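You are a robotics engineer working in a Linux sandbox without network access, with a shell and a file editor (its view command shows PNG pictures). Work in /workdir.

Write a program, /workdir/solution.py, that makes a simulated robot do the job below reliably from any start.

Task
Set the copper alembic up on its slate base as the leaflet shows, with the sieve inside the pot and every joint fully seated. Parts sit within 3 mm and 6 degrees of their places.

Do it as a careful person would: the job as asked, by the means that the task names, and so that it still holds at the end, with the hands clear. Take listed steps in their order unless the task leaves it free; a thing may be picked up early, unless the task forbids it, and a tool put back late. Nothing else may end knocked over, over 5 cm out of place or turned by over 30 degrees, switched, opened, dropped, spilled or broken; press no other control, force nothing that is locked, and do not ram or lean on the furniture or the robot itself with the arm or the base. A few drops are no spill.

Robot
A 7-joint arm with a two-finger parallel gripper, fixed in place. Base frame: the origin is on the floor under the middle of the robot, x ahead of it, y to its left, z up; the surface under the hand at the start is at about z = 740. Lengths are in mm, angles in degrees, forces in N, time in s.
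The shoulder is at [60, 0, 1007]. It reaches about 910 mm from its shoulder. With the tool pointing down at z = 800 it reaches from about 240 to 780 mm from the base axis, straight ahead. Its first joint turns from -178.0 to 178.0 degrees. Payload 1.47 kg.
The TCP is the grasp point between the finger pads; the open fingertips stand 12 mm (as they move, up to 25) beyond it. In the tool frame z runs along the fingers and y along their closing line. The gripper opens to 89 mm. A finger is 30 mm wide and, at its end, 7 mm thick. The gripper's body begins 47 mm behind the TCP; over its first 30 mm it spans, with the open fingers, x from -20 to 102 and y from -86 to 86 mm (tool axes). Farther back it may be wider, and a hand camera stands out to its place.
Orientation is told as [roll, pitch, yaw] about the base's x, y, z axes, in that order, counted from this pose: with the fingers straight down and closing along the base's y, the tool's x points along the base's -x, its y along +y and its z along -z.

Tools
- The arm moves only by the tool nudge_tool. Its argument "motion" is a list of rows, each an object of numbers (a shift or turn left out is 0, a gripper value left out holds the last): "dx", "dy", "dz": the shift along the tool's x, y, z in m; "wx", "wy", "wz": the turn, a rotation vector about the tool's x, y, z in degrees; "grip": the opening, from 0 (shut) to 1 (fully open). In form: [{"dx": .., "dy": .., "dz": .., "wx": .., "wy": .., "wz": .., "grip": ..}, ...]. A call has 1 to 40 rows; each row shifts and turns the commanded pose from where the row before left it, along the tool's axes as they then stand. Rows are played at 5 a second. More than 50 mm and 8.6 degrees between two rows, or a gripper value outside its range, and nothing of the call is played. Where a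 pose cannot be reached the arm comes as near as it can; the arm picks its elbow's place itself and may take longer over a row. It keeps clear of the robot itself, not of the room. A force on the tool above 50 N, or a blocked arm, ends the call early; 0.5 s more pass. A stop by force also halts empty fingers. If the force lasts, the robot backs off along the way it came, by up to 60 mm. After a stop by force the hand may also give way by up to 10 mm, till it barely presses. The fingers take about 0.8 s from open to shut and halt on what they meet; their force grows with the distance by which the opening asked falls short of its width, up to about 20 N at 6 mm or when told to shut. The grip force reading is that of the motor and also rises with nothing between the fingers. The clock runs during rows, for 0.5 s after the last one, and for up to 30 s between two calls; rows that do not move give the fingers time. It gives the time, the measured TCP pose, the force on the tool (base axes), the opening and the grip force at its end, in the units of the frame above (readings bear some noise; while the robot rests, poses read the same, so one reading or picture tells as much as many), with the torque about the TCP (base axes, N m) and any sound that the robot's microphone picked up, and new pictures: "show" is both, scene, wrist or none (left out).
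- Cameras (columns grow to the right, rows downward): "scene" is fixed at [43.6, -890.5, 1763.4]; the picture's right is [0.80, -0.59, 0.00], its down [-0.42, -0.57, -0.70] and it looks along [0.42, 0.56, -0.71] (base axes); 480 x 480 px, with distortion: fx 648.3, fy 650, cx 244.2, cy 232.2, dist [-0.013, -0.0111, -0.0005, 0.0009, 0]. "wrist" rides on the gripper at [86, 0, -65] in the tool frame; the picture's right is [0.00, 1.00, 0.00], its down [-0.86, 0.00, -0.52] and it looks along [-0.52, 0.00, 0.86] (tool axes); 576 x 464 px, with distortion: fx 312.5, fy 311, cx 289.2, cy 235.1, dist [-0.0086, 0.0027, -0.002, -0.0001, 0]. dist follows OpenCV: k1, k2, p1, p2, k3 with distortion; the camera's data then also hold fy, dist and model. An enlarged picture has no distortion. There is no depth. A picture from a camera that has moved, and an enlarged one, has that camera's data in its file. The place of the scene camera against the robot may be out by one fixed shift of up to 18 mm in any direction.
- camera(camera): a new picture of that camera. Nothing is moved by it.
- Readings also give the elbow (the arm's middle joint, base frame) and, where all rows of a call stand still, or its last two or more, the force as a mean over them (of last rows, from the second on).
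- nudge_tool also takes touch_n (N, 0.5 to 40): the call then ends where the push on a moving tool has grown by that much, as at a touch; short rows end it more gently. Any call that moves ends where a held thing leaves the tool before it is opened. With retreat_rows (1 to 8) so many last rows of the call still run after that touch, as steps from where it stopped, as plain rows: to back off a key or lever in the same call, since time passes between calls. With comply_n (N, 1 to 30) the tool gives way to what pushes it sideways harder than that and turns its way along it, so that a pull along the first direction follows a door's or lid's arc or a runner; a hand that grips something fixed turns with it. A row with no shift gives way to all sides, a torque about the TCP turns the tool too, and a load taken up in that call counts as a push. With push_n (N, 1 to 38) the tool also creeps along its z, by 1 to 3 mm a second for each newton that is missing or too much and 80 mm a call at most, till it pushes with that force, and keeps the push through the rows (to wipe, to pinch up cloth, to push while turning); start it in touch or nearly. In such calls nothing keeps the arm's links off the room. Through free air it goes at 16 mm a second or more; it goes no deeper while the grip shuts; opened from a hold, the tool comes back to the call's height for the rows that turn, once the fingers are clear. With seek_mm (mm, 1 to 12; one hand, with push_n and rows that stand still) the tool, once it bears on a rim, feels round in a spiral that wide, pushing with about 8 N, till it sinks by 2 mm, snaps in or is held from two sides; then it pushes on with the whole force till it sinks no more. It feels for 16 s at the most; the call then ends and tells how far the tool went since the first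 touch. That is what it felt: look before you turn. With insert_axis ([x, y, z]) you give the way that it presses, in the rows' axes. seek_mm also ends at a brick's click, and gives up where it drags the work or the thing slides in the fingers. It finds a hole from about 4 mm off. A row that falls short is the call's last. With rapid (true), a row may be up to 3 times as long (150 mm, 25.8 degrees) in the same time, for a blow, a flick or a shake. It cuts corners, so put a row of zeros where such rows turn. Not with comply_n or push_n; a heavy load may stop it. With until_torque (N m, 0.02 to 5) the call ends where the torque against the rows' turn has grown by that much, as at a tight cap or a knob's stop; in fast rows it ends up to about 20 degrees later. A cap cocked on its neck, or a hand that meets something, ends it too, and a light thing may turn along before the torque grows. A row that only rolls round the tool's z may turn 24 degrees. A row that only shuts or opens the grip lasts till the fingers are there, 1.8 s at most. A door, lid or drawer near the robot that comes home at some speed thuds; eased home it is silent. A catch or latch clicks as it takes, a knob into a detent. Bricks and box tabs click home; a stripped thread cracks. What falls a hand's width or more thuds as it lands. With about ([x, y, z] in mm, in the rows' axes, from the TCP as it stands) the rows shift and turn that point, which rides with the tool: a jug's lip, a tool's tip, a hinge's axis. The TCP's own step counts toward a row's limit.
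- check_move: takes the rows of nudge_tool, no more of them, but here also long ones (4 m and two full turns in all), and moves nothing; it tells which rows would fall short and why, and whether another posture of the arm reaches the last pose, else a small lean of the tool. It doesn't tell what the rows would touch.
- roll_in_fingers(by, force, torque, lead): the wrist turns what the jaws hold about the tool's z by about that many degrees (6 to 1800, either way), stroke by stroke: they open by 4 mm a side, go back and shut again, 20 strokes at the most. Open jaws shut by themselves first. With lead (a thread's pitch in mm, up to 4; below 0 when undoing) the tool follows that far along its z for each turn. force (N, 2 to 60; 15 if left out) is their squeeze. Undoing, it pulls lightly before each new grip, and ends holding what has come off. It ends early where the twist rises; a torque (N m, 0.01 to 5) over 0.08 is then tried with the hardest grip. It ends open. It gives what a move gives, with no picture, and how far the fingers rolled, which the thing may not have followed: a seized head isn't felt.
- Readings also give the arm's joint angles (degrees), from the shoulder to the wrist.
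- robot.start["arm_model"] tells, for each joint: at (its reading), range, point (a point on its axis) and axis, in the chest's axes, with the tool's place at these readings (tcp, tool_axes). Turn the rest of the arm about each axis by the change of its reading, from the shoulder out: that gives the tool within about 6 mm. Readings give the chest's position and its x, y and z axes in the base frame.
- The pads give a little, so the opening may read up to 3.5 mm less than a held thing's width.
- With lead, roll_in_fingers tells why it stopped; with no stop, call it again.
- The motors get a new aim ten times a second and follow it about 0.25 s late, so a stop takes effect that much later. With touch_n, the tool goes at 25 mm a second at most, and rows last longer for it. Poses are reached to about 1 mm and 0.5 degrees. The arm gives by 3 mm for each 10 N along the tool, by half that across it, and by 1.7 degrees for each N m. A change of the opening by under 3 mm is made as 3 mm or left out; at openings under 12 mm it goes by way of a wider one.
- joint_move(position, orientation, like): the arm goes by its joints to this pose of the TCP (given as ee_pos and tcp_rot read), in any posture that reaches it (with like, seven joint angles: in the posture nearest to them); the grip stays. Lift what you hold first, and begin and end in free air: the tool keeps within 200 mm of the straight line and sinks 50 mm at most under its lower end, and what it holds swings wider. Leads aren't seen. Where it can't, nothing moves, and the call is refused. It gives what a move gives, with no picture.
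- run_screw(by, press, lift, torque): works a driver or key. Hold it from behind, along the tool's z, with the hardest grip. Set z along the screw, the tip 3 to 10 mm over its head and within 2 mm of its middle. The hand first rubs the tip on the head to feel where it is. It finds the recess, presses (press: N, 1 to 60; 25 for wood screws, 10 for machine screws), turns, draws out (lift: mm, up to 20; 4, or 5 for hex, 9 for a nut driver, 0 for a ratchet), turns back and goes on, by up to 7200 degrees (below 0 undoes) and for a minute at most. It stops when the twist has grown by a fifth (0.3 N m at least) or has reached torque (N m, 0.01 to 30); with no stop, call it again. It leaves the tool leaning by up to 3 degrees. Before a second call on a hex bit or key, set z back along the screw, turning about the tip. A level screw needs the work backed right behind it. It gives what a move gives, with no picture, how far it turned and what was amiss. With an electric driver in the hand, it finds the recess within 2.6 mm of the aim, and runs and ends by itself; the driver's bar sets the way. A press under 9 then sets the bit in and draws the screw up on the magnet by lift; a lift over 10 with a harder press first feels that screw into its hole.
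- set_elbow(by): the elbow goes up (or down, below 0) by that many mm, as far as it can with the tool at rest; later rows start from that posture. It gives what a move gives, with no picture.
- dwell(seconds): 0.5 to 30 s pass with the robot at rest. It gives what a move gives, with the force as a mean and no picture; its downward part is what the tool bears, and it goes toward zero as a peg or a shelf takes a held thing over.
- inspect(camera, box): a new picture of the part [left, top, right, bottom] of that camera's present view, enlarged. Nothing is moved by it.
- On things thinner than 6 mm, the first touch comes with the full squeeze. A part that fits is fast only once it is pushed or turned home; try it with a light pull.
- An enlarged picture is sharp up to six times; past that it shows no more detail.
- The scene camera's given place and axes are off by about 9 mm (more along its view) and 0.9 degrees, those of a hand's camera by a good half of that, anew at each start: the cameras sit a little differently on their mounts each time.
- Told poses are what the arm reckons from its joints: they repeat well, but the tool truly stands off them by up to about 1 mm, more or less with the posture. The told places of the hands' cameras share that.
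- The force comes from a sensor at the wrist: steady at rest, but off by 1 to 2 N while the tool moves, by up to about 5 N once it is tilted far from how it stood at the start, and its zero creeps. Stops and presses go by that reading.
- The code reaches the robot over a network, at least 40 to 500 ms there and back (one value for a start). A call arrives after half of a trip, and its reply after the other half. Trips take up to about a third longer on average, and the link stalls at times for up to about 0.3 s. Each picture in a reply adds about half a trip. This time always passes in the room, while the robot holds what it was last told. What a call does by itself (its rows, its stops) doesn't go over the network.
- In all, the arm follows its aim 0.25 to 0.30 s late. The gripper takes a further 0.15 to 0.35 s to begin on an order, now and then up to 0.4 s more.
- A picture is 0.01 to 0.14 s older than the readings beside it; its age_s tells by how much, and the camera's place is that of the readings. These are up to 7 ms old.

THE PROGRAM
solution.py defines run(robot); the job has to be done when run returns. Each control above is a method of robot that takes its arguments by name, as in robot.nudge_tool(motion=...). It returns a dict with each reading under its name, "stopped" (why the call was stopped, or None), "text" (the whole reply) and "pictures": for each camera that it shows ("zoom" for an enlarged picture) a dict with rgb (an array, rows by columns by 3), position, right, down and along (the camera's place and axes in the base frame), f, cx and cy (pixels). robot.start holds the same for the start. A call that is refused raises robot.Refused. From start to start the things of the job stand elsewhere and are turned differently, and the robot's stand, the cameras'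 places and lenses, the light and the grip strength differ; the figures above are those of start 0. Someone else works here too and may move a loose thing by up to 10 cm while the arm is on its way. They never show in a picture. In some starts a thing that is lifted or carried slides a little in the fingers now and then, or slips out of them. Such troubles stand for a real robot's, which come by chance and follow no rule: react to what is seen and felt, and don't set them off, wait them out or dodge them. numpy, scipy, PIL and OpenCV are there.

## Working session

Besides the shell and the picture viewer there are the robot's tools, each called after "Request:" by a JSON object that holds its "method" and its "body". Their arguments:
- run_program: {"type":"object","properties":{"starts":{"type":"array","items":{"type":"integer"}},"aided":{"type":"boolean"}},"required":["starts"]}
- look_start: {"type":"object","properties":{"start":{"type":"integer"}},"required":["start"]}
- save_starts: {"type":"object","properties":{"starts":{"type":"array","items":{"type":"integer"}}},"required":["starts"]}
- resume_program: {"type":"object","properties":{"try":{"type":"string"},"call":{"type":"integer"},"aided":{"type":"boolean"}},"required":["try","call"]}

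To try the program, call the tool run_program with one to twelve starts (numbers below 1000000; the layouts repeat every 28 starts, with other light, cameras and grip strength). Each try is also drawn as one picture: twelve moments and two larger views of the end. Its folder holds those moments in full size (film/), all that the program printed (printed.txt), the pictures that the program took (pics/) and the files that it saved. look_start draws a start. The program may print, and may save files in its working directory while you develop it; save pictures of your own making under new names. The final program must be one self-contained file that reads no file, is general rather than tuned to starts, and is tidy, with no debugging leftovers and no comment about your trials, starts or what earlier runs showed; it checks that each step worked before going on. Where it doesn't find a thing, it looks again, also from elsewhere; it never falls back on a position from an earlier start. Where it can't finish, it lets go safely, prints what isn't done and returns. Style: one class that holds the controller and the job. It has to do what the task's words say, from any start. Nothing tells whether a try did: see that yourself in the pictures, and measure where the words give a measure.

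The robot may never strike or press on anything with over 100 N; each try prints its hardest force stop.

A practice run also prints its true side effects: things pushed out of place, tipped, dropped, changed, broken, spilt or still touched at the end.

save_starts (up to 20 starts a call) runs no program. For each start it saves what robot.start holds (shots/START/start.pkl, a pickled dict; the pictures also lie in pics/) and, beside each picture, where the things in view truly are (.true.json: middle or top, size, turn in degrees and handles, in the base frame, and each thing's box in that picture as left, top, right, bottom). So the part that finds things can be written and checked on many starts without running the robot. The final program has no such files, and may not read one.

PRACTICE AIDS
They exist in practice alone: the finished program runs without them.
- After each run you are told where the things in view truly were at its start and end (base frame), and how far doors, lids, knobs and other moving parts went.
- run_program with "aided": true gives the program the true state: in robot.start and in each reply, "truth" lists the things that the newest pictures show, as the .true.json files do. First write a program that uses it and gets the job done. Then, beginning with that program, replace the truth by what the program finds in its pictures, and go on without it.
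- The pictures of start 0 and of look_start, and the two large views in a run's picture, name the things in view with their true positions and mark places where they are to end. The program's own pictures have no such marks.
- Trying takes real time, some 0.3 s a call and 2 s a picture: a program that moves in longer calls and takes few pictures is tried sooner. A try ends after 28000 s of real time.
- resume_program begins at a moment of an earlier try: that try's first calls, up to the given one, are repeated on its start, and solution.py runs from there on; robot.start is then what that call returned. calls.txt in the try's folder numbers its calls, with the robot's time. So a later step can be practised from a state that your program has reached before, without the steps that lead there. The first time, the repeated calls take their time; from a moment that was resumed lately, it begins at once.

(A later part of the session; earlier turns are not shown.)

```bash
cd /workdir && wc -l core.py && sed -n 1,420p core.py
```

```text
1441 core.py
"""Sets the copper alembic up on its slate base, in the order of the leaflet.

Every part is found by laying its known outline over pictures of the hand camera, whose mount is
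first measured on the slate. Lengths are in mm, angles in degrees, poses are 4 x 4 matrices.
"""
import collections
import functools
import itertools
from types import SimpleNamespace as Record

import cv2
import numpy as np
from numpy.linalg import inv, norm
from scipy import ndimage
from scipy.spatial import ConvexHull, cKDTree
from scipy.spatial.transform import Rotation

UP = np.array([0.0, 0.0, 1.0])
TOOL_DOWN = np.diag([-1.0, 1.0, -1.0, 1.0])
FULL_OPENING = 88.9
TABLE_HEIGHT = 740.0
GAPE = 14.0  # how much wider than a part the fingers open
LIFT = 45.0  # how far a part is lifted straight up
HOVER = 18.0  # how far over its bearer a part is held before it is lowered by touch
TIGHT = 12.0  # with less room than this round the hand, a part is first moved elsewhere
SEEN = 0.3  # with this share of its edges in an enlarged picture, a thing is there
CELL = 3.0  # the grid on which things are searched for
TRIES = 6  # how often a part is tried
PITCHES = (0, 12, -12, 24, -24, 36, -36, 48, -48, 60, -60, 75, -75, 90, -90, 102, -102)


# ---------------------------------------------------------------- geometry

def frame(place=(0, 0, 0), turn=(0, 0, 0)):
    """The pose with this origin and rotation vector."""
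    pose = np.eye(4)
    pose[:3, :3] = Rotation.from_rotvec(np.array(turn, float), degrees=True).as_matrix()
    pose[:3, 3] = place
    return pose


def spin(angle):
    return frame(turn=(0, 0, angle))


def tilt(pitch, roll=0):
    return frame(turn=(roll, pitch, 0))


def raised(pose, height):
    return frame(UP * height) @ pose


def mapped(pose, points):
    return np.asarray(points, float) @ pose[:3, :3].T + pose[:3, 3]


def turn_of(pose):
    return Rotation.from_matrix(pose[..., :3, :3]).as_rotvec(degrees=True)


def bearing(vector):
    return np.degrees(np.arctan2(vector[..., 1], vector[..., 0]))


def lean(pose):
    return np.degrees(np.arccos(np.clip(pose[2, 2], -1, 1)))


def unit(vectors):
    return vectors / np.maximum(norm(vectors, axis=-1, keepdims=True), 1e-9)


def circle(radius, height, count=10, x=0.0):
    angle = np.arange(count) * 2 * np.pi / count
    return np.c_[x + radius * np.cos(angle), radius * np.sin(angle), np.full(count, height)]


def lattice(box, step):
    """Points that fill the box (x0, x1, y0, y1, z0, z1) at about this spacing."""
    axes = [np.linspace(a, b, int(np.ceil((b - a) / step)) + 1) for a, b in zip(box[::2], box[1::2])]
    return np.stack(np.meshgrid(*axes), -1).reshape(-1, 3)


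def box_distance(points, box):
    beyond = np.maximum(np.array(box[::2]) - points, points - np.array(box[1::2]))
    return norm(np.maximum(beyond, 0), axis=-1) + np.minimum(beyond.max(-1), 0)


# ---------------------------------------------------------------- shapes

def lathe(section, x=0.0):
    """A round body from its closed (radius, height) section: up the outside, down the inside."""
    corner = np.array(section, float)
    side = np.roll(corner, -1, 0) - corner
    normal = unit(np.c_[side[:, 1], -side[:, 0]])
    walls = [np.r_[a + d * (k + 0.5) / n, m]
             for a, d, m in zip(corner, side, normal) if abs(m[0]) > 0.3 and a[0] > 0
             for n in [round(norm(d) / 2)] for k in range(n)]
    solid = np.zeros((520, 200), np.uint8)
    cv2.fillPoly(solid, [np.round((corner + [0, 5]) * 64).astype(np.int32)], 1, shift=4)
    return Record(origin=np.array([x, 0, 0]), corner=corner, normal=normal,
                  walls=np.reshape(walls, (-1, 4)), solid=cv2.erode(solid, np.ones((5, 5), np.uint8)))


def rectangle(x0, x1, y0, y1, z):
    corners = [(x0, y0, z), (x1, y0, z), (x1, y1, z), (x0, y1, z)]
    return list(zip(corners, corners[1:] + corners[:1]))


def shape(lathes=(), tube=None, lines=(), boxes=(), colours=(), **facts):
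    """A thing's model: round bodies, a bent tube, straight edges, blocks and coloured spots."""
    skin = [lattice(box, 8) for box in boxes]
    for body in lathes:
        rings = np.r_[body.corner, body.walls[::3, :2]]
        skin += [circle(r, z, max(3, int(r)), body.origin[0]) for r, z in rings]
    if tube:
        skin += [tube[0][::2] + tube[1] * offset for offset in np.r_[np.eye(3), -np.eye(3)]]
    skin = np.vstack(skin)
    skin = skin[np.unique(np.round(skin / 5), axis=0, return_index=True)[1]]
    bounds = np.c_[skin.min(0), skin.max(0)].ravel()
    return Record(lathes=lathes, tube=tube, lines=np.array(lines, float), colours=colours, skin=skin,
                  bounds=bounds, middle=(bounds[::2] + bounds[1::2]) / 2, height=bounds[5], **facts)


def lathe_outline(body, eye):
    """Points and tangents of the creases and silhouettes that face the eye."""
    points, tangents = [], []
    for (r, z), after, before in zip(body.corner, body.normal, np.roll(body.normal, 1, 0)):
        if r > 0:
            ring = circle(r, z, int(np.clip(4 * r, 24, 96)))
            out = ring[:, :2] / r
            reach = out @ eye[:2] - r
            front = [n[0] * reach + n[1] * (eye[2] - z) > 0 for n in (before, after)]
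            keep = (front[0] != front[1]) | (front[0] & (before @ after < 0.8))
            points.append(ring[keep])
            tangents.append(np.c_[-out[:, 1], out[:, 0], 0 * reach][keep])
    r, z, nr, nz = body.walls.T
    cosine = (nr * r + nz * (z - eye[2])) / (nr * max(norm(eye[:2]), 1e-6))
    keep = np.abs(cosine) < 0.95
    for side in (1, -1):
        angle = np.arctan2(eye[1], eye[0]) + side * np.arccos(cosine[keep])
        out = np.c_[np.cos(angle), np.sin(angle)]
        points.append(np.c_[r[keep, None] * out, z[keep]])
        tangents.append(np.c_[-nz[keep, None] * out, nr[keep]])
    return np.vstack(points), np.vstack(tangents)


def hidden(model, points, eye):
    """Which of the points the model hides from the eye."""
    ray = unit(eye - points)
    found = np.zeros(len(points), bool)
    for body in model.lathes:
        path = (points - body.origin)[:, None] + ray[:, None] * np.arange(0.5, 120, 0.9)[:, None]
        column = np.minimum(np.hypot(path[..., 0], path[..., 1]) * 4 + 0.5, 199).astype(int)
        row = np.clip((path[..., 2] + 5) * 4 + 0.5, 0, 519).astype(int)
        found |= body.solid[row, column].any(1)
    if model.tube:
        offset = model.tube[0] - points[:, None]
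        ahead = np.einsum("ijk,ik->ij", offset, ray)
        found |= ((ahead > -1) & ((offset ** 2).sum(2) - ahead ** 2 < (0.85 * model.tube[1]) ** 2)).any(1)
    return found


def outline(model, eye):
    """Points and tangents of all the edges of a model that the eye sees, in the model's frame."""
    pieces = []
    for body in model.lathes:
        points, tangents = lathe_outline(body, eye - body.origin)
        pieces.append((points + body.origin, tangents))
    if model.tube:
        line, radius = model.tube
        along = unit(np.gradient(line, axis=0))
        across = unit(np.cross(along, eye - line))
        pieces += [(line + side * radius * across, along) for side in (1, -1)]
    for a, b in model.lines:
        share = np.linspace(0.05, 0.95, int(norm(b - a) / 4))[:, None]
        pieces.append((a + share * (b - a), unit(b - a) + 0 * share))
    points, tangents = (np.vstack(column) for column in zip(*pieces))
    keep = ~hidden(model, points, eye)
    return points[keep], tangents[keep]


def coil_line():
    turns = np.arange(0.2, 4.5, 0.022)
    angle = 2 * np.pi * turns + np.radians(160)
    return np.c_[20.2 * np.cos(angle), 20.2 * np.sin(angle), 38 + 10.5 * turns]


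def neck_line():
    share = np.linspace(0.08, 1, 100)[:, None]
    weights = np.array([1, 3, 3, 1]) * share ** np.arange(4) * (1 - share) ** np.arange(4)[::-1]
    return weights @ [(-65, 0, 58.6), (-39.1, 0, 106), (65, 0, 55.9), (65, 0, 16)]


def ring(inner, outer, x):
    return lathe([(inner, 14), (outer, 14), (outer, 20), (inner, 20)], x)


HEAT, COOL = -65.0, 65.0
LEAFLET_SLOPE = frame(turn=(61.5, 0, 0))

# The slate's frame: x from the HEAT ring to the COOL ring, y away from the labels, z = 0 on the table.
FIXTURES = {
    "slate": shape(
        [ring(17.7, 25.8, HEAT), ring(15.7, 23.8, COOL)], lines=rectangle(-120, 120, -55, 55, 13.8),
        boxes=[(-120, 120, -55, 55, 14, 14)],
        colours=[("red", lattice((-80, -50, -48, -40, 14, 14), 15)),
                 ("blue", lattice((50, 80, -48, -40, 14, 14), 15)),
                 ("brass", np.r_[circle(22, 22, 6, HEAT), circle(20, 22, 6, COOL)])]),
    "rest": shape(
        [lathe([(2.8, 24), (4, 24), (4, 30), (2.8, 30)], -40), lathe([(4.2, 24), (6, 24), (6, 30), (4.2, 30)], 35)],
        lines=rectangle(-85, 85, -25, 85, 30), boxes=[(-85, 85, -25, 85, 30, 30), (-85, -45, 40, 80, 30, 72)],
        colours=[("wood", lattice((-80, 80, -20, 80, 30, 30), 27)), ("copper", neck_line()[::12] + (0, 60, 21))]),
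    "jar": shape(
        [lathe([(0, 0), (21, 0), (21, 30), (22.5, 30), (22.5, 40), (0, 40)])],
        colours=[("pale", circle(15, 40)), ("other", circle(17, 9)), ("edge", circle(22, 40, 16))]),
    "leaflet": shape(
        lines=mapped(LEAFLET_SLOPE, rectangle(-210, 210, 4, 300, 0) + rectangle(57, 195, 20, 84, 0)),
        boxes=[(-210, 210, y, y, 1.85 * y, 1.85 * y) for y in range(0, 144, 4)],
        colours=[("dark", mapped(LEAFLET_SLOPE, lattice((63, 189, 79, 79, 0, 0), 21))),
                 ("dark", mapped(LEAFLET_SLOPE, lattice((112, 140, 27, 41, 0, 0), 14))),
                 ("copper", mapped(LEAFLET_SLOPE, np.r_[circle(17, 0, 8, 88), circle(9, 0, 4, 163)] + (0, 52, 0))),
                 ("copper", mapped(LEAFLET_SLOPE, [(-42, 50, 0), (-42, 72, 0), (-9, 53, 0)]))]),
}

# grips: how far down the fingers reach and the part's width there, the first being the one to fit it by;
# on: what bears it; seat: its origin in the slate's frame once it is home; depth: how far it is lowered into
# or over what is there already; joint: how much too high it stands if it rests on the rim of its bearer.
PARTS = {
    "burner": shape(
        [lathe([(0, 0), (16, 0), (17, 1), (17, 19.5), (14, 23.5), (8, 25), (8, 30.6), (3, 32), (3, 34),
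                (1.7, 34), (1.7, 37), (0, 37)])],
        colours=[("blue", circle(12, 15)), ("brass", circle(5, 31.5, 6)), ("edge", circle(16, 20))],
        grips=[(10.5, 34)], on=["slate"], seat=(HEAT, 0, 14), depth=8, joint=6),
    "receiver": shape(
        [lathe([(0, 0), (14, 0), (15, 1), (15, 24), (10.4, 31.5), (10.4, 38), (11, 38.5), (11, 40), (9.1, 40),
                (9.1, 31.5), (13.5, 23.5), (13.5, 2), (0, 2)])],
        colours=[("amber", circle(8, 12)), ("edge", circle(10, 39))],
        grips=[(11, 30)], on=["slate"], seat=(COOL, 0, 14), depth=8, joint=6),
    "stove": shape(
        [lathe([(26.5, 0), (29.5, 0), (29.5, 10), (26.5, 10)]),
         lathe([(22.2, 44), (29.5, 44), (29.5, 52), (23.9, 52), (22.2, 50.3)])],
        colours=[("dark", circle(25.5, 51, 16)), ("edge", np.r_[circle(29.5, 51, 16), circle(21, 51)])],
        grips=[(32, 59)], on=["slate"], seat=(HEAT, 0, 14), depth=37, joint=6),
    "stand": shape(
        [lathe([(24.5, 0), (27.5, 0), (27.5, 10), (24.5, 10)]),
         lathe([(20.2, 58), (27.5, 58), (27.5, 66), (21.9, 66), (20.2, 64.3)])],
        colours=[("brass", circle(24, 65, 16)), ("edge", np.r_[circle(27.5, 65, 16), circle(20, 65)])],
        grips=[(46, 55)], on=["slate"], seat=(COOL, 0, 14), depth=40, joint=6),
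    "pot": shape(
        [lathe([(0, 0), (21.5, 0), (21.5, 6), (27, 7), (33.3, 11.5), (38.8, 18.5), (41, 26), (40.7, 31), (39.4, 36.5),
                (36.4, 42), (31.3, 47.7), (24.2, 52.5), (24.2, 68), (22.7, 68), (21.2, 66.5), (21.2, 50), (0, 50)])],
        colours=[("copper", np.r_[circle(36, 38), circle(28, 49)]), ("edge", np.r_[circle(40.5, 29), circle(23, 68)])],
        grips=[(54, 48.5)], on=["stove"], seat=(HEAT, 0, 59.3), depth=6, joint=6),
    "bucket": shape(
        [lathe([(4.2, 0), (19, 0), (19, 6), (29.3, 6), (29.4, 72), (27, 72), (27, 9), (7.3, 9),
                (4.2, 6)])],
        colours=[("copper", np.r_[circle(25, 68), circle(22, 30)]), ("edge", circle(28.5, 72, 16))],
        grips=[(44, 59)], on=["stand"], seat=(COOL, 0, 73.3), depth=6, joint=6),
    "sieve": shape(
        [lathe([(0, 0), (20.5, 0), (20.5, 2), (2.5, 2), (2.5, 20), (7, 20), (7, 31), (6, 32), (0, 32)])],
        colours=[("dotted", circle(14, 2)), ("edge", np.r_[circle(20, 2), circle(7, 32, 6)])],
        grips=[(21, 14)], on=["pot"], seat=(HEAT, 0, 112), depth=18, joint=10),
    "coil": shape(
        [lathe([(0, 0), (2.5, 0), (3.9, 2), (3.9, 26), (11, 26), (11, 29.5), (0, 29.5)]),
         lathe([(0, 95), (5, 95), (9, 98), (9, 112), (7.4, 112), (5.8, 110.4), (5.8, 101), (0, 101)])],
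        tube=(coil_line(), 2.8),
        colours=[("copper", lattice((-12, 12, -12, 12, 45, 80), 24)),
                 ("brass", lattice((-3, 3, -3, 3, 101, 109), 8)), ("brass", lattice((0, 0, 0, 0, 6, 28), 7))],
        grips=[(98, 18), (47, 46), (-6, 7.8)], on=["bucket"], seat=(COOL, 0, 57), depth=89, joint=10),
    "column": shape(
        [lathe([(18, 0), (20.5, 0), (20.5, 10), (24.2, 10), (24.2, 46), (22.7, 46), (21.2, 44.5),
                (21.2, 12), (18, 12)])],
        colours=[("copper", circle(21, 40, 16)), ("edge", circle(23.5, 46, 16))],
        grips=[(20, 48.5)], on=["pot"], seat=(HEAT, 0, 117.3), depth=25, joint=10),
    "dome": shape(
        [lathe([(0, 0), (20.5, 0), (20.5, 10), (24, 10), (27.3, 14), (29.3, 19), (29.6, 23), (28.3, 27.8), (24.8, 32.7),
                (18.7, 37.2), (12.2, 41.2), (9.1, 45), (9.1, 58), (7.2, 58), (5.7, 56.3), (5.7, 30), (0, 30)])],
        colours=[("copper", np.r_[circle(25, 29), circle(15, 39)]), ("edge", np.r_[circle(29, 23), circle(7, 58, 6)])],
        grips=[(45.5, 18.2)], on=["column"], seat=(HEAT, 0, 153.3), depth=10, joint=10),
    "neck": shape(
        [lathe([(0, 42), (5, 42), (5, 52), (8.5, 52), (8.5, 58), (7, 58), (7, 85), (4.7, 85), (3.2, 83.5),
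                (3.2, 60), (0, 60)], HEAT),
         lathe([(0, 0), (5, 0), (5, 10), (8.5, 10), (8.5, 16), (0, 16)], COOL)],
        tube=(neck_line(), 5.0), colours=[("copper", neck_line()[::8])],
        grips=[(60, 10)], on=["dome", "coil"], seat=(0, 0, 159.3), depth=9, joint=10),
    "thermometer": shape(
        [lathe([(0, 0), (1.5, 0), (2.5, 2), (2.5, 19), (6, 19), (6, 23), (17, 23), (17, 33), (16, 34),
                (15, 34), (14.9, 34.06), (14.8, 34), (0, 34)])],
        colours=[("white", circle(11, 34)), ("edge", circle(15.5, 34)), ("pale", circle(13, 9))],
        grips=[(23.5, 34)], on=["neck"], seat=(HEAT, 0, 225.3), depth=19, joint=10),
}
STEPS = [("burner", "receiver"), ("stove", "stand"), ("pot", "bucket"), ("sieve", "coil"), ("column",), ("dome",),
         ("neck",), ("thermometer",)]
MODELS = {**FIXTURES, **PARTS}
IN_REST = {"neck": frame((0, 60, 20)), "thermometer": frame((-40, 0, 13)), "coil": frame((35, 0, 4))}
LARGE = ("slate", "rest", "leaflet")
ANGULAR = (*LARGE, "neck")
WORK_AREA = (-570, 420, -240, 360)


def attitudes(name):
    """The ways in which a thing can stand or lie on the table, as poses over the origin."""
    model, turns = MODELS[name], [(0, 0, 0)]
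    if name in FIXTURES:
        return [frame(-model.middle * (1, 1, 0))]
    if name == "neck":
        turns = [(90, 0, 0), (-90, 0, 0)]
    elif name == "coil":
        turns = [(0, 90, 0)]
    else:
        section = np.vstack([body.corner for body in model.lathes])
        hull = ConvexHull(np.r_[section, section * (-1, 1)])
        for ends, (out, up, _) in zip(hull.points[hull.simplices], hull.equations):
            if out >= 0 and up > -0.7 and norm(ends[1] - ends[0]) > 15:
                turns.append((0, np.degrees(np.arccos(-up)), 0))
    poses = [frame(turn=turn) @ frame(-model.middle) for turn in turns]
    return [raised(pose, -mapped(pose, model.skin)[:, 2].min()) for pose in poses]


def headings(name, pose):
    """The turns about the vertical that make a thing look different."""
    if name not in ANGULAR and abs(pose[2, 2]) > 0.99:
        return [0]
    return range(0, 360, 10 if name in PARTS else 3)


def middle_of(name, pose):
    return mapped(pose, MODELS[name].middle)


def skin_of(name, pose):
    return mapped(pose, MODELS[name].skin)


def likelihood(name, pose):
    """A part is more likely to stand than to lie."""
    return 1.0 if lean(pose) < 20 or name in ("coil", "neck") else 0.85


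def alike(name, first, second):
    """Whether two poses of a thing are near enough for a fit to lead from one to the other."""
    change, middle = inv(first) @ second, MODELS[name].middle
    turn = norm(turn_of(change)) if name in ANGULAR else lean(change)
    return turn < 35 and norm(mapped(change, middle) - middle) < 15


def fingertip(opening):
    """How far the fingertips stand beyond the TCP: they swing on links."""
    return np.sqrt(55 ** 2 - (opening / 2 - 9) ** 2) - 30


def hold(height, width, yaw, pitch):
    """A grip, with the tool's pose in the part's frame. A positive pitch leans the camera upward."""
    side = 1 if pitch >= 0 else -1
    corner = frame((side * np.interp(abs(pitch), (0, 45, 90), (15, 0, -9)), 0, height), (0, pitch, 0))
    return Record(tool=spin(yaw) @ corner @ TOOL_DOWN @ frame((15 * side, 0, -fingertip(width))), width=width)


def foot_hold(part, yaw, pitch):
    """A grip on the foot of a part that stands on its head."""
    foot = part.skin[part.skin[:, 2] < part.height / 2]
    grip = hold(part.height / 2, 2 * norm(foot[:, :2], axis=1).max(), yaw, pitch)
    grip.tool = frame(UP * part.height, (0, 180, 0)) @ grip.tool
    return grip


def mouth(bearer, name):
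    """Where a part goes into its bearer, in the bearer's frame."""
    if bearer == "rest":
        return IN_REST[name][:3, 3] * (1, 1, 0) + 30 * UP
    return np.array([PARTS[name].seat[0] * (bearer in ("slate", "neck")), 0, MODELS[bearer].height])


def bearers(name):
    """Everything that a part stands on once it is home."""
    return [below for first in getattr(MODELS[name], "on", ()) for below in (first, *bearers(first))]


def hand_boxes(opening):
    """The hand in the tool frame: the two fingers first, then knuckles, body and camera."""
    opening = min(opening, FULL_OPENING)
    tip, half = fingertip(opening), opening / 2
    links = [(half, half + 8, tip - 14, tip), (half, half + 15, tip - 42, tip - 14),
             (half - 2, half + 28, tip - 62, tip - 42), (half - 2, max(half + 42, 62), -82, tip - 60)]
    fingers = [(-15, 15, *sorted((side * a, side * b)), c, d) for a, b, c, d in links for side in (1, -1)]
    return fingers + [(-24, 24, -56, 56, -80, -47), (-38, 38, -56, 56, -150, -80), (68, 104, -18, 18, -90, -47),
                      (30, 80, -8, 8, -130, -75), (-64, -30, -20, 20, -125, -75)]


@functools.cache
def fingertips(width):
    """The corners of the fingers' ends, shut on that width and opened from it."""
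    return np.vstack([lattice(box, 1e3) for box in hand_boxes(width + GAPE)[:2] + hand_boxes(width)[:2]])


# ---------------------------------------------------------------- pictures

def camera_frame(picture):
    pose = frame(picture["position"])
    axes = np.array([picture["right"], picture["down"], picture["along"]]).T
    pose[:3, :3] = Rotation.from_matrix(axes).as_matrix()
    return pose


def lens_of(picture):
    return Record(focal=picture["f"], centre=np.array([picture["cx"], picture["cy"]]),
                  size=np.array(picture["rgb"].shape[1::-1]))


def pixels(view, local):
    return view.centre + view.focal * local[..., :2] / np.maximum(local[..., 2:], 1.0)


def read_at(image, where):
    """The image's values at these pixels, zero outside."""
    column, row = np.round(np.moveaxis(where, -1, 0)).astype(int)
    inside = (column >= 0) & (row >= 0) & (column < image.shape[1]) & (row < image.shape[0])
    return image[row * inside, column * inside] * inside
```

```bash
cd /workdir && sed -n 420,900p core.py
```

```text
    return image[row * inside, column * inside] * inside


def colour_steps(view, where, normals, offsets, directions):
    """How much the colour changes in the directions, at these offsets along each normal."""
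    def sample(shift):
        spots = where[:, None] + normals[:, None] * offsets[:, None] + shift * directions[:, None]
        return cv2.remap(view.image, spots.astype(np.float32), None, cv2.INTER_LINEAR,
                         borderMode=cv2.BORDER_REPLICATE)
    return norm(sample(0.75) - sample(-0.75), axis=2)


def commonest_colour(views):
    return np.median(np.vstack([view.image[view.clear > 0][::20] for view in views]), axis=0)


def edge_match(view, where, normals, tolerance):
    """For each spot, how well a sharp edge runs just through it and just across its normal (0 to 1)."""
    offsets = np.linspace(-3, 3, 19) * tolerance
    across = colour_steps(view, where, normals, offsets, normals)
    along = colour_steps(view, where, normals, offsets[6:13], normals[:, ::-1] * (1, -1))
    near = across[:, 6:13]
    aligned = (near ** 2 / (near ** 2 + 12 * along ** 2 + 0.06 ** 2)).max(1)
    return aligned * (near.max(1) / (across.max(1) + 1e-6)) ** 5


def ramp(value, low, high):
    return np.clip((value - low) / (high - low), 0, 1)


def colour_maps(view, table_colour):
    """How much each pixel looks like each material, judged against the colour of the table."""
    tint = view.image - table_colour
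    light, warm, yellow = tint.mean(2), tint[..., 0] - tint[..., 1], tint[..., 1] - tint[..., 2]
    grey = ramp(np.hypot(warm, yellow), 0.25, 0.12)
    table = grey * ramp(light, -0.5, -0.35) * ramp(light, 0.28, 0.18)
    specks = cv2.morphologyEx(light, cv2.MORPH_BLACKHAT, np.ones((7, 7), np.uint8))
    steps = cv2.morphologyEx(view.image, cv2.MORPH_GRADIENT, np.ones((3, 3), np.uint8))
    maps = {"copper": ramp(warm, 0.12, 0.28) * ramp(warm - 0.6 * yellow, -0.05, 0.08),
            "brass": ramp(yellow, 0.15, 0.35) * ramp(0.6 * yellow - warm, -0.05, 0.08),
            "wood": ramp(yellow, 0.1, 0.2) * ramp(warm, 0.04, 0.12), "amber": ramp(yellow - warm, 0.03, 0.15),
            "red": ramp(warm - yellow, 0.15, 0.35), "blue": ramp(-yellow, 0.06, 0.2),
            "dark": grey * ramp(light, -0.25, -0.5), "white": grey * ramp(light, 0.1, 0.3),
            "pale": grey * ramp(light, -0.6, -0.35), "table": table, "other": 1 - table,
            "dotted": grey * ramp(cv2.blur(specks, (7, 7)), 0.01, 0.05), "edge": ramp(norm(steps, axis=2), 0.08, 0.3)}
    return {material: np.float32(shown * view.clear) for material, shown in maps.items()}


# ---------------------------------------------------------------- the job

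class AlembicBuilder:
    """Moves the arm, finds the parts and puts the still together."""

    def __init__(self, robot):
        self.robot = robot
        self.held = self.held_width = self.in_hand = self.seen_in_hand = None
        start = robot.start
        self.note(start)
        self.aim = self.tool
        arm, chest = start["arm_model"], frame(start["chest position"])
        chest[:3, :3] = np.array(start["chest axes"]).T
        self.pivots = mapped(chest, arm["point"])
        self.axles = unit(np.array(arm["axis"]) @ chest[:3, :3].T)
        self.zero_angles, self.zero_tool = np.array(arm["at"]), self.tool
        self.limits = np.array(arm["range"]) + [12, -12]
        self.limits[3] = 28, 165
        self.lens = lens_of(start["pictures"]["wrist"])
        self.mount = inv(self.tool) @ camera_frame(start["pictures"]["wrist"])
        self.skew = np.eye(4)
        self.table = TABLE_HEIGHT
        self.table_colour = None
        self.places, self.last_seen = {}, {}
        self.surveys = 0
        self.clutter = np.zeros((1, 3))
        self.done = []
        self.random = np.random.default_rng(0)

    # ------------------------------------------------------------ arm model

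    def forward(self, angles):
        """Tool poses, joint points and joint axes for rows of joint angles."""
        link = np.tile(np.eye(4), (len(angles), 1, 1))
        points, axes = [], []
        for pivot, axle, change in zip(self.pivots, self.axles, (angles - self.zero_angles).T):
            points.append(link[:, :3, :3] @ pivot + link[:, :3, 3])
            axes.append(link[:, :3, :3] @ axle)
            joint = np.tile(np.eye(4), (len(angles), 1, 1))
            joint[:, :3, :3] = Rotation.from_rotvec(np.outer(change, axle), degrees=True).as_matrix()
            joint[:, :3, 3] = pivot - joint[:, :3, :3] @ pivot
            link = link @ joint
        return link @ self.zero_tool, np.stack(points, 1), np.stack(axes, 1)

    def postures(self, goals, near=None):
        """Joint angles for tool poses, elbow up or near the given ones, and which poses they reach."""
        goals = np.array(goals)
        if near is None:
            angles = np.tile([0.0, 20, 0, 100, 0, 50, 0], (len(goals), 1))
            angles[:, 0] = bearing(goals[:, :3, 3] - 150 * goals[:, :3, 2] - self.pivots[0])
            angles[:, 6] = (angles[:, 0] - bearing(goals[:, :3, 1]) + 90) % 360 - 180
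        else:
            angles = np.broadcast_to(near, (len(goals), 7))
        low, high = self.limits.T
        for step in range(32):
            angles = np.clip(angles, low, high)
            tool, points, axes = self.forward(angles)
            miss = np.c_[(goals - tool)[:, :3, 3] / 5, turn_of(goals @ inv(tool))]
            jacobian = np.concatenate([np.radians(np.cross(axes, tool[:, None, :3, 3] - points)) / 5, axes], 2)
            pull = -0.4 * angles * [0, 0, 1, 0, 0.3, 0, 0] * (near is None and step < 22)
            free = np.ones_like(angles)
            for _ in range(2):
                part = jacobian * free[..., None]
                rest = miss - np.einsum("nj,njk->nk", pull, part)
                push = np.linalg.solve(part.transpose(0, 2, 1) @ part + 1e-3 * np.eye(6), rest[..., None])
                change = pull * free + (part @ push)[..., 0]
                free = free * ~(((angles <= low) & (change < 0)) | ((angles >= high) & (change > 0)))
            angles = angles + change / np.maximum(1, np.abs(change).max(1, keepdims=True) / 25)
        apart = norm(points[:, 5, :2] - self.pivots[0, :2], axis=1)
        return angles, (norm(miss, axis=1) < 0.15) & (apart > 190) & (points[:, 3, 2] > self.pivots[0, 2] + 40)

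    def obstacles(self, but=()):
        clouds = [mapped(pose, MODELS[name].skin) for name, pose in self.places.items() if name not in but]
        return np.vstack(clouds + [self.clutter])

    def clearances(self, angles, opening, cloud, laden=False):
        """For each posture, the room round the hand, the arm and, if laden, the part in the hand."""
        boxes = hand_boxes(opening)
        corners = np.vstack([lattice(box, 1e3) for box in boxes[2:]])
        gains = np.r_[2.5, 2.5, 1.5, 1.5, np.ones(len(boxes) - 4)]
        room, tree = [], laden and cKDTree(cloud)
        for tool, point, axis in zip(*self.forward(angles)):
            local = mapped(inv(tool), cloud)
            local = local[norm(local, axis=1) < 260]
            gaps = [box_distance(local, box).min(initial=200) * gain for box, gain in zip(boxes, gains)]
            gaps.append(2 * (mapped(tool, corners)[:, 2].min() - self.table))
            if laden:
                load = mapped(tool @ self.in_hand, PARTS[self.held].skin)
                gaps += [tree.query(load, distance_upper_bound=80)[0].min(), load[:, 2].min() - self.table]
            flange, wrist = mapped(tool, [(0, 0, -150), (0, 0, -250)])
            bulge = point[5] - 70 * axis[5]
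            for a, b, radius in ((flange, wrist, 42), (wrist, point[5], 45), (point[5] + 20 * axis[5], bulge, 45),
                                 (bulge, (point[5] + point[3]) / 2 - 40 * axis[5], 48), (point[5], point[3], 55)):
                share = np.clip((cloud - a) @ (b - a) / ((b - a) @ (b - a)), 0, 1)
                gaps.append(min(norm(cloud - a - share[:, None] * (b - a), axis=1).min(), min(a[2], b[2]) - self.table) - radius)
            room.append(min(gaps))
        return np.array(room)

    def choose(self, options, opening, cloud, laden=False, wanted=30):
        """The best of the options (cost, tool poses, tag) by its cost, reach and room, or None."""
        if not options:
            return None
        cost = np.array([option[0] for option in options], float)
        stages, able = [], True
        for poses in zip(*(option[1] for option in options)):
            angles, reached = self.postures(poses, stages[-1] if stages else None)
            stages.append(angles)
            able = able & reached
        stages = np.stack(stages, 1)
        cost += (np.abs(stages[:, 0] - self.angles) @ [0, 0, 0, 0, 0, 0, 0.02]
                 + (np.abs(stages) @ [0, 0, 0.1, 0, 0.04, 0, 0]).max(1)
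                 + (np.maximum(np.abs(stages[..., 6]) - 135, 0) * 0.2
                    + np.maximum(45 - stages[..., 3], 0) * 0.6
                    + np.maximum(15 - np.abs(stages[..., 5]), 0) * 0.4).max(1))
        best = None
        for index in np.argsort(cost):
            if able[index] and (best is None or cost[index] < best.cost):
                room = self.clearances(stages[index], opening, cloud, laden).min()
                total = cost[index] + 0.08 * max(wanted - room, 0) ** 2
                if room > 2 and (best is None or total < best.cost):
                    best = Record(cost=total, poses=options[index][1], tag=options[index][2],
                                  angles=stages[index], room=room)
        return best

    # ------------------------------------------------------------ moving

    def note(self, reply):
        self.tool = frame(reply["ee_pos"]) @ frame(
            turn=Rotation.from_euler("xyz", reply["tcp_rot"], degrees=True).as_rotvec(degrees=True)) @ TOOL_DOWN
        self.angles, self.force = np.array(reply["joint angles"]), np.array(reply["force"])
        self.opening, self.stopped = reply["grip_width"], reply["stopped"]
        if self.held and self.opening < 2.5:
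            self.last_seen[self.held], self.held = self.tool[:3, 3], None

    def play(self, poses, lag=5.0, **options):
        """Takes the tool through the poses, a row each. False if that ended early."""
        for first in range(0, len(poses), 40):
            rows = []
            for pose in poses[first:first + 40]:
                step = inv(self.aim) @ pose
                rows.append(dict(zip(("dx", "dy", "dz", "wx", "wy", "wz"),
                                     np.r_[step[:3, 3] / 1000, turn_of(step)].tolist())))
                self.aim = pose
            self.note(self.robot.nudge_tool(motion=rows, **options))
            miss = inv(self.aim) @ self.tool
            if self.stopped or norm(miss[:3, 3]) > lag or norm(turn_of(miss)) > 0.4 * lag:
                self.aim = self.tool
                self.feel_load()
                return False
        return True

    def feel_load(self):
        """Gives fingers that are closing further the time to show whether they still hold their part."""
        if self.held and (self.opening < self.held_width - 3.5 or "left the tool" in (self.stopped or "")):
            stopped = self.stopped
            self.note(self.robot.dwell(seconds=1.5))
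            self.stopped = stopped

    def slide(self, goal, pace=15.0, **options):
        """A straight move at that many mm a row."""
        step = inv(self.aim) @ goal
        count = int(max(norm(step[:3, 3]) / pace, norm(turn_of(step)) / 4) + 1)
        shares = np.arange(1, count + 1) / count
        if "touch_n" not in options:
            shares = np.r_[shares[0] / 3, shares[:-1], 1 - 0.3 / count, 1, 1]
        return self.play([self.aim @ frame(step[:3, 3] * s, turn_of(step) * s) for s in shares], **options)

    def settle(self, goal):
        """Corrects the aim until the tool reads the goal."""
        for _ in range(3):
            miss = inv(self.tool) @ goal
            if norm(miss[:3, 3]) < 0.7 and norm(turn_of(miss)) < 0.4:
                return
            self.play([self.aim @ frame(0.7 * miss[:3, 3], 0.7 * turn_of(miss))] * 2)
            self.aim = goal

    def grip(self, opening):
        self.note(self.robot.nudge_tool(motion=[{"grip": float(np.clip(opening / FULL_OPENING, 0, 1))}]))
        self.note(self.robot.dwell(seconds=0.5))

    def route(self, target):
        """Postures from here to the target: straight if there is room, else over the things."""
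        cloud, laden = self.obstacles(), self.held is not None
        ends = np.array([self.angles, target])
        needed = min(30, 0.8 * self.clearances(ends, self.opening, cloud, laden).min())
        best = (-np.inf, ends)
        for rise in (0, 50, 100, 150, 200, 260, 320):
            corners = [ends[0]]
            tools = self.forward(ends)[0]
            level = tools[:, 2, 3].min() + rise
            for tool, angles in zip(tools, ends):
                if tool[2, 3] < level - 1:
                    inward = unit((self.pivots[0] - tool[:3, 3]) * [1, 1, 0])
                    lifted = [frame(inward * pull + UP * (level - tool[2, 3])) @ tool for pull in (0, 30, 60, 100, 150, -50)]
                    found, reached = self.postures(lifted, angles)
                    corners += list(found[reached][:1])
            corners = np.array(corners + [ends[1]])
            path = np.vstack([np.linspace(a, b, int(np.abs(b - a)[:6].max() / 2.5 + abs(b - a)[6] / 15) + 2)
                              for a, b in zip(corners, corners[1:])])
            room = self.clearances(path, self.opening, cloud, laden).min()
            if room > best[0]:
                best = room, corners
            if room >= needed:
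                break
        return best

    def travel(self, goal, target):
        """Brings the tool to the goal and the arm into the target posture, clear of everything."""
        room, corners = self.route(target)
        if room < 1:
            return False
        for a, b in zip(corners, corners[1:]):
            probe = self.forward(np.linspace(a, b, 21))[0]
            steps = inv(probe[:-1]) @ probe[1:]
            count = int(max(norm(steps[:, :3, 3], axis=1).max() / 1.4, norm(turn_of(steps), axis=1).max() / 0.26)) + 3
            shares = np.r_[0, np.cumsum(np.minimum(np.minimum(np.arange(count), np.arange(count)[::-1]) + 1, 3))]
            shares = shares[1:] / shares[-1]
            poses = self.forward(a + shares[:, None] * (b - a))[0]
            if not self.play(poses, lag=12) and (self.stopped or not self.swing(poses[-1], b)):
                return False
        if np.abs(self.angles - target).max() > 15 and not self.swing(goal, target):
            return False
        return self.slide(goal)

    def swing(self, goal, target):
        """Goes to the goal by the joints."""
        orientation = Rotation.from_matrix((goal @ TOOL_DOWN)[:3, :3]).as_euler("xyz", degrees=True)
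        try:
            self.note(self.robot.joint_move(position=goal[:3, 3].tolist(), orientation=orientation.tolist(),
                                            like=target.tolist()))
        except self.robot.Refused:
            return False
        self.aim = self.tool if self.stopped else goal
        return not self.stopped

    # ------------------------------------------------------------ seeing

    def view_from(self, tool, lens):
        """What a camera with this lens would have in sight: where the fingers and their load hide things."""
        view = Record(told=tool @ self.mount, focal=lens.focal, centre=lens.centre,
                      clear=np.pad(np.ones(lens.size[::-1] - 8, np.float32), 4),
                      load=self.held and (self.held, tool @ self.in_hand))
        for box in hand_boxes(self.opening)[:6]:
            corners = pixels(view, mapped(inv(self.mount @ self.skew), lattice(box, 1e3)))
            cv2.fillConvexPoly(view.clear, cv2.convexHull(corners.astype(np.int32)), 0)
        return view

    def snap(self, points=None, margin=8.0):
        """A picture by the hand camera, enlarged round the points if some are given."""
        low, high = np.zeros(2), self.lens.size
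        if points is not None:
            local = mapped(inv(self.tool @ self.mount @ self.skew), points)
            spots = pixels(self.lens, local)
            half = np.ptp(spots, axis=0) / 2 + margin * self.lens.focal / local[:, 2].mean()
            half = self.lens.size / 2 * np.clip((2 * half / self.lens.size).max(), 0.2, 1)
            middle = np.clip((spots.min(0) + spots.max(0)) / 2, half, self.lens.size - half)
            low, high = middle - half, middle + half
        box = [int(round(value)) for value in (*low, *high)]
        picture = self.robot.inspect(camera="wrist", box=box)["pictures"]["zoom"]
        view = self.view_from(self.tool, lens_of(picture))
        view.told = camera_frame(picture)
        view.image = cv2.GaussianBlur(np.log(picture["rgb"].astype(np.float32) + 25), (0, 0), 1.0)
        return view

    def go_to_best(self, options, wanted=30):
        """Takes the tool to the best of the (cost, pose) options."""
        plan = self.choose([(cost, [pose], None) for cost, pose in options], self.opening, self.obstacles(),
                           self.held is not None, wanted)
        return plan is not None and self.travel(plan.poses[0], plan.angles[0])

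    def aimed(self, point, distance, turn):
        """The tool pose, turned so from pointing down, that has the point in front of the camera."""
        sight = mapped(self.mount @ self.skew, (0, -0.1 * distance, distance))
        return frame(point) @ turn @ TOOL_DOWN @ frame(-sight)

    def look_down(self, point, distance):
        """A whole picture of the point from as nearly straight above as the arm allows."""
        options = [(0.5 * abs(pitch - 26) + 0.2 * more, self.aimed(point, distance + more, spin(yaw) @ tilt(pitch)))
                   for yaw, pitch, more in itertools.product(range(0, 360, 20), (-15, 0, 13, 26, 40, 55), (0, 90))]
        return [self.snap()] if self.go_to_best(options, wanted=45) else []

    def look_from_sides(self, points):
        """Two pictures enlarged round the points, from opposite sides."""
        middle, views = (points.min(0) + points.max(0)) / 2, []
        for side in (90, 270):
            options = [(0.3 * abs(more) + 0.4 * pitch + 0.1 * distance,
                        self.aimed(middle, distance, spin(bearing(middle) + side + more) @ tilt(pitch)))
                       for more, pitch, distance in itertools.product(range(-75, 76, 25), (-5, 10, 26), (260, 360))]
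            if self.go_to_best(options, wanted=45):
                views.append(self.snap(points, 12))
        return views

    def look_closely(self, name, spot, tool):
        """Takes the tool, turned as given, to where the camera looks down on a spot of a thing unhindered."""
        back = unit(-(tool @ self.mount)[:3, 2] * (1, 1, 0))
        camera = (tool @ self.mount @ self.skew)[:3, 3]
        sights = []
        for behind, aside, above in itertools.product((-10, 25, 60, 120), (0, -30, 30, -65, 65), (130, 170, 220)):
            shift = behind * back + aside * np.cross(UP, back) + above * UP
            pose = frame(spot + shift - camera) @ tool
            shown = self.edges_in(name, self.places[name], self.view_from(pose, self.lens))[0]
            sights.append(((norm(shown - spot, axis=1) < 45).sum(), 0.2 * np.hypot(behind, aside) + 0.1 * above, pose))
        most = max(count for count, _, _ in sights)
        return self.go_to_best([(cost - 60 * count / most, pose) for count, cost, pose in sights if count > 0.4 * most])

    def edges_in(self, name, pose, view):
        """The edges of a thing that show in a view: places, pixels, normals and the image's pull on them."""
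        camera = view.told @ self.skew
        points, tangents = outline(MODELS[name], mapped(inv(pose), camera[:3, 3]))
        points, tangents = mapped(pose, points), tangents @ pose[:3, :3].T
        keep = read_at(view.clear, pixels(view, mapped(inv(camera), points))) > 0
        for other, place in [*self.places.items(), *([view.load] if view.load else [])]:
            if other != name and other in PARTS and norm(place[:3, 3] - pose[:3, 3]) < 200:
                keep[keep] = ~hidden(PARTS[other], mapped(inv(place), points[keep]), mapped(inv(place), camera[:3, 3]))
        points, tangents = points[keep], tangents[keep]
        local = mapped(inv(camera), points)
        where = pixels(view, local)
        along = unit(pixels(view, mapped(inv(camera), points + 0.1 * tangents)) - where)
        normals = np.c_[along[:, 1], -along[:, 0]]
        slope = np.c_[normals, -(normals * local[:, :2]).sum(1) / local[:, 2]] * view.focal / local[:, 2:]
        return points, where, normals, slope @ camera[:3, :3].T

    def fit(self, name, pose, views, slack, about=None, reach=4.0, mount_slack=(0,) * 6):
        """Moves a pose till the thing's edges lie on the pictures' edges; gives it and how well they do.

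        slack tells how far the pose may be out, as shifts and turns in the frame `about`; mount_slack
        tells the same of the camera's mount, which is then corrected too.
        """
        about = frame(pose[:3, 3]) if about is None else about
        spread = np.r_[slack, mount_slack].astype(float)
        free, total = spread > 0, np.zeros(12)
        offsets = np.linspace(-2, 2, 41)
        for level in (1, 0.5, 0.25, 0.12, 0, 0):
            rows, strength = [], []
            for view in views:
                points, where, normals, slope = self.edges_in(name, pose, view)
                if len(points) < 10:
                    continue
                width = max(level * reach * norm(slope, axis=1).mean(), 2.0)
                blocks = []
                for sign, hinge in ((1, about), (-1, view.told @ self.skew)):
                    pull = sign * slope @ hinge[:3, :3] / width
                    blocks += [pull, np.radians(np.cross(mapped(inv(hinge), points), pull))]
                rows.append(np.hstack(blocks)[:, free])
                fine = int(width / 8) + 1
                power = colour_steps(view, where, normals, np.linspace(-2, 2, 40 * fine + 1) * width, normals) ** 2
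                strength.append(ndimage.maximum_filter1d(power / (power + 0.15 ** 2), fine, axis=1)[:, ::fine])
            if not rows:
                return pose, 0.0
            rows, strength = np.vstack(rows), np.vstack(strength)
            prior, drift = np.diag(spread[free] ** -2.0), total[free]
            scatter = np.linalg.cholesky(inv(rows.T @ rows / len(rows) * 2 * free.sum() + prior))
            guesses = np.r_[np.zeros((1, free.sum())), self.random.normal(size=(1500 if level else 0, free.sum())) @ scatter.T]
            cells = np.clip(guesses @ rows.T * 10 + 20.5, 0, 40).astype(int)
            merit = ndimage.gaussian_filter1d(strength, 1.0, axis=1)[np.arange(len(rows)), cells].mean(1)
            change = guesses[np.argmax(merit - 0.004 * (((guesses + drift) / spread[free]) ** 2).sum(1))]
            for _ in range(12):
                share = strength ** 2 * np.exp(-0.5 * ((offsets - (rows @ change)[:, None]) / (0.25 if level else 0.5)) ** 2)
                mass = share.sum(1) + 1e-9
                weighted = rows.T * (mass / (mass + 1.0)) * 0.5
                change = np.linalg.solve(weighted @ rows + prior, weighted @ (share @ offsets / mass) - prior @ drift)
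            step = np.zeros(12)
            step[free] = change
            total += step
            move = about @ frame(step[:3], step[3:6]) @ inv(about)
            pose, about, self.skew = move @ pose, move @ about, self.skew @ frame(step[6:9], step[9:])
        return pose, self.support(name, pose, views)

    def support(self, name, pose, views):
        """The share of a thing's edges that the views bear out."""
        matches = [np.zeros(10)]
        for view in views:
            _, where, normals, slope = self.edges_in(name, pose, view)
            if len(where):
                matches.append(edge_match(view, where, normals, max(0.55, 0.3 * norm(slope, axis=1).mean())))
        return np.concatenate(matches).mean()

    # ------------------------------------------------------------ finding

    def ground(self, origin, area):
        """A grid of points over the area (x0, x1, y0, y1), on the table or on what stands flat there."""
        grid = np.meshgrid(np.arange(*area[:2], CELL), np.arange(*area[2:], CELL), 0)
        points = mapped(origin, np.concatenate(grid, -1))
        for name, height in (("slate", 14), ("rest", 30)):
            if name in self.places:
                local = mapped(inv(self.places[name]), points)
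                points[box_distance(local[..., :2], MODELS[name].bounds[:4]) < 0, 2] += height
        return points

    def colour_layers(self, views, ground):
        """Gives layer(material, level): how well the views agree on a material that many cells over the ground."""
        maps = [colour_maps(view, self.table_colour) for view in views]

        @functools.cache
        def sight(level):
            spots = [pixels(view, mapped(inv(view.told @ self.skew), ground + UP * CELL * level)) for view in views]
            spots = [cv2.convertMaps(where.astype(np.float32), None, cv2.CV_16SC2) for where in spots]
            return spots, sum(cv2.remap(view.clear, *where, cv2.INTER_LINEAR) for view, where in zip(views, spots))

        @functools.cache
        def layer(material, level):
            spots, count = sight(level)
            total = sum(cv2.remap(shown[material], *where, cv2.INTER_LINEAR) for shown, where in zip(maps, spots))
            return total / (count + np.float32(0.5))
        return layer

    def candidates(self, name, layer, ground, origin):
        """The poses at which a thing's colours show, each with its score, the best first."""
        model, peaks = MODELS[name], []
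        for pose in (spin(yaw) @ pose for pose in attitudes(name) for yaw in headings(name, pose)):
            score = 1.0
            for material, points in model.colours:
                cells = np.round(mapped(pose, points) / CELL).astype(int)
                score *= np.mean([np.roll(layer(material, z), (-y, -x), (0, 1)) for x, y, z in cells], axis=0)
            score = cv2.GaussianBlur(score ** (1 / len(model.colours)), (0, 0), 0.6)
            for y, x in np.argwhere((score > 0.3) & (score == cv2.dilate(score, np.ones((9, 9))))):
                peaks.append((score[y, x] * likelihood(name, pose), ground[y, x], pose))
        peaks.sort(key=lambda peak: -peak[0])
        found = [(score, frame(spot - origin[:3, 3]) @ origin @ pose) for score, spot, pose in peaks[:3000]]
        if name in IN_REST and "rest" in self.places:
            found.insert(0, (0.6, self.places["rest"] @ IN_REST[name]))
        if name in self.last_seen and set(bearers(name)) <= {"slate", *self.done}:
            found.insert(0, (0.6, self.home(name).poses[0]))
        return found

    def near_seat(self, name, pose):
        return name in PARTS and norm(mapped(self.places["slate"], PARTS[name].seat) - pose[:3, 3]) < 15

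    def taken(self, name, pose):
        """Whether something known stands where this pose puts the thing."""
        if name == "rest" or self.near_seat(name, pose):
            return False
        model = MODELS[name]
```

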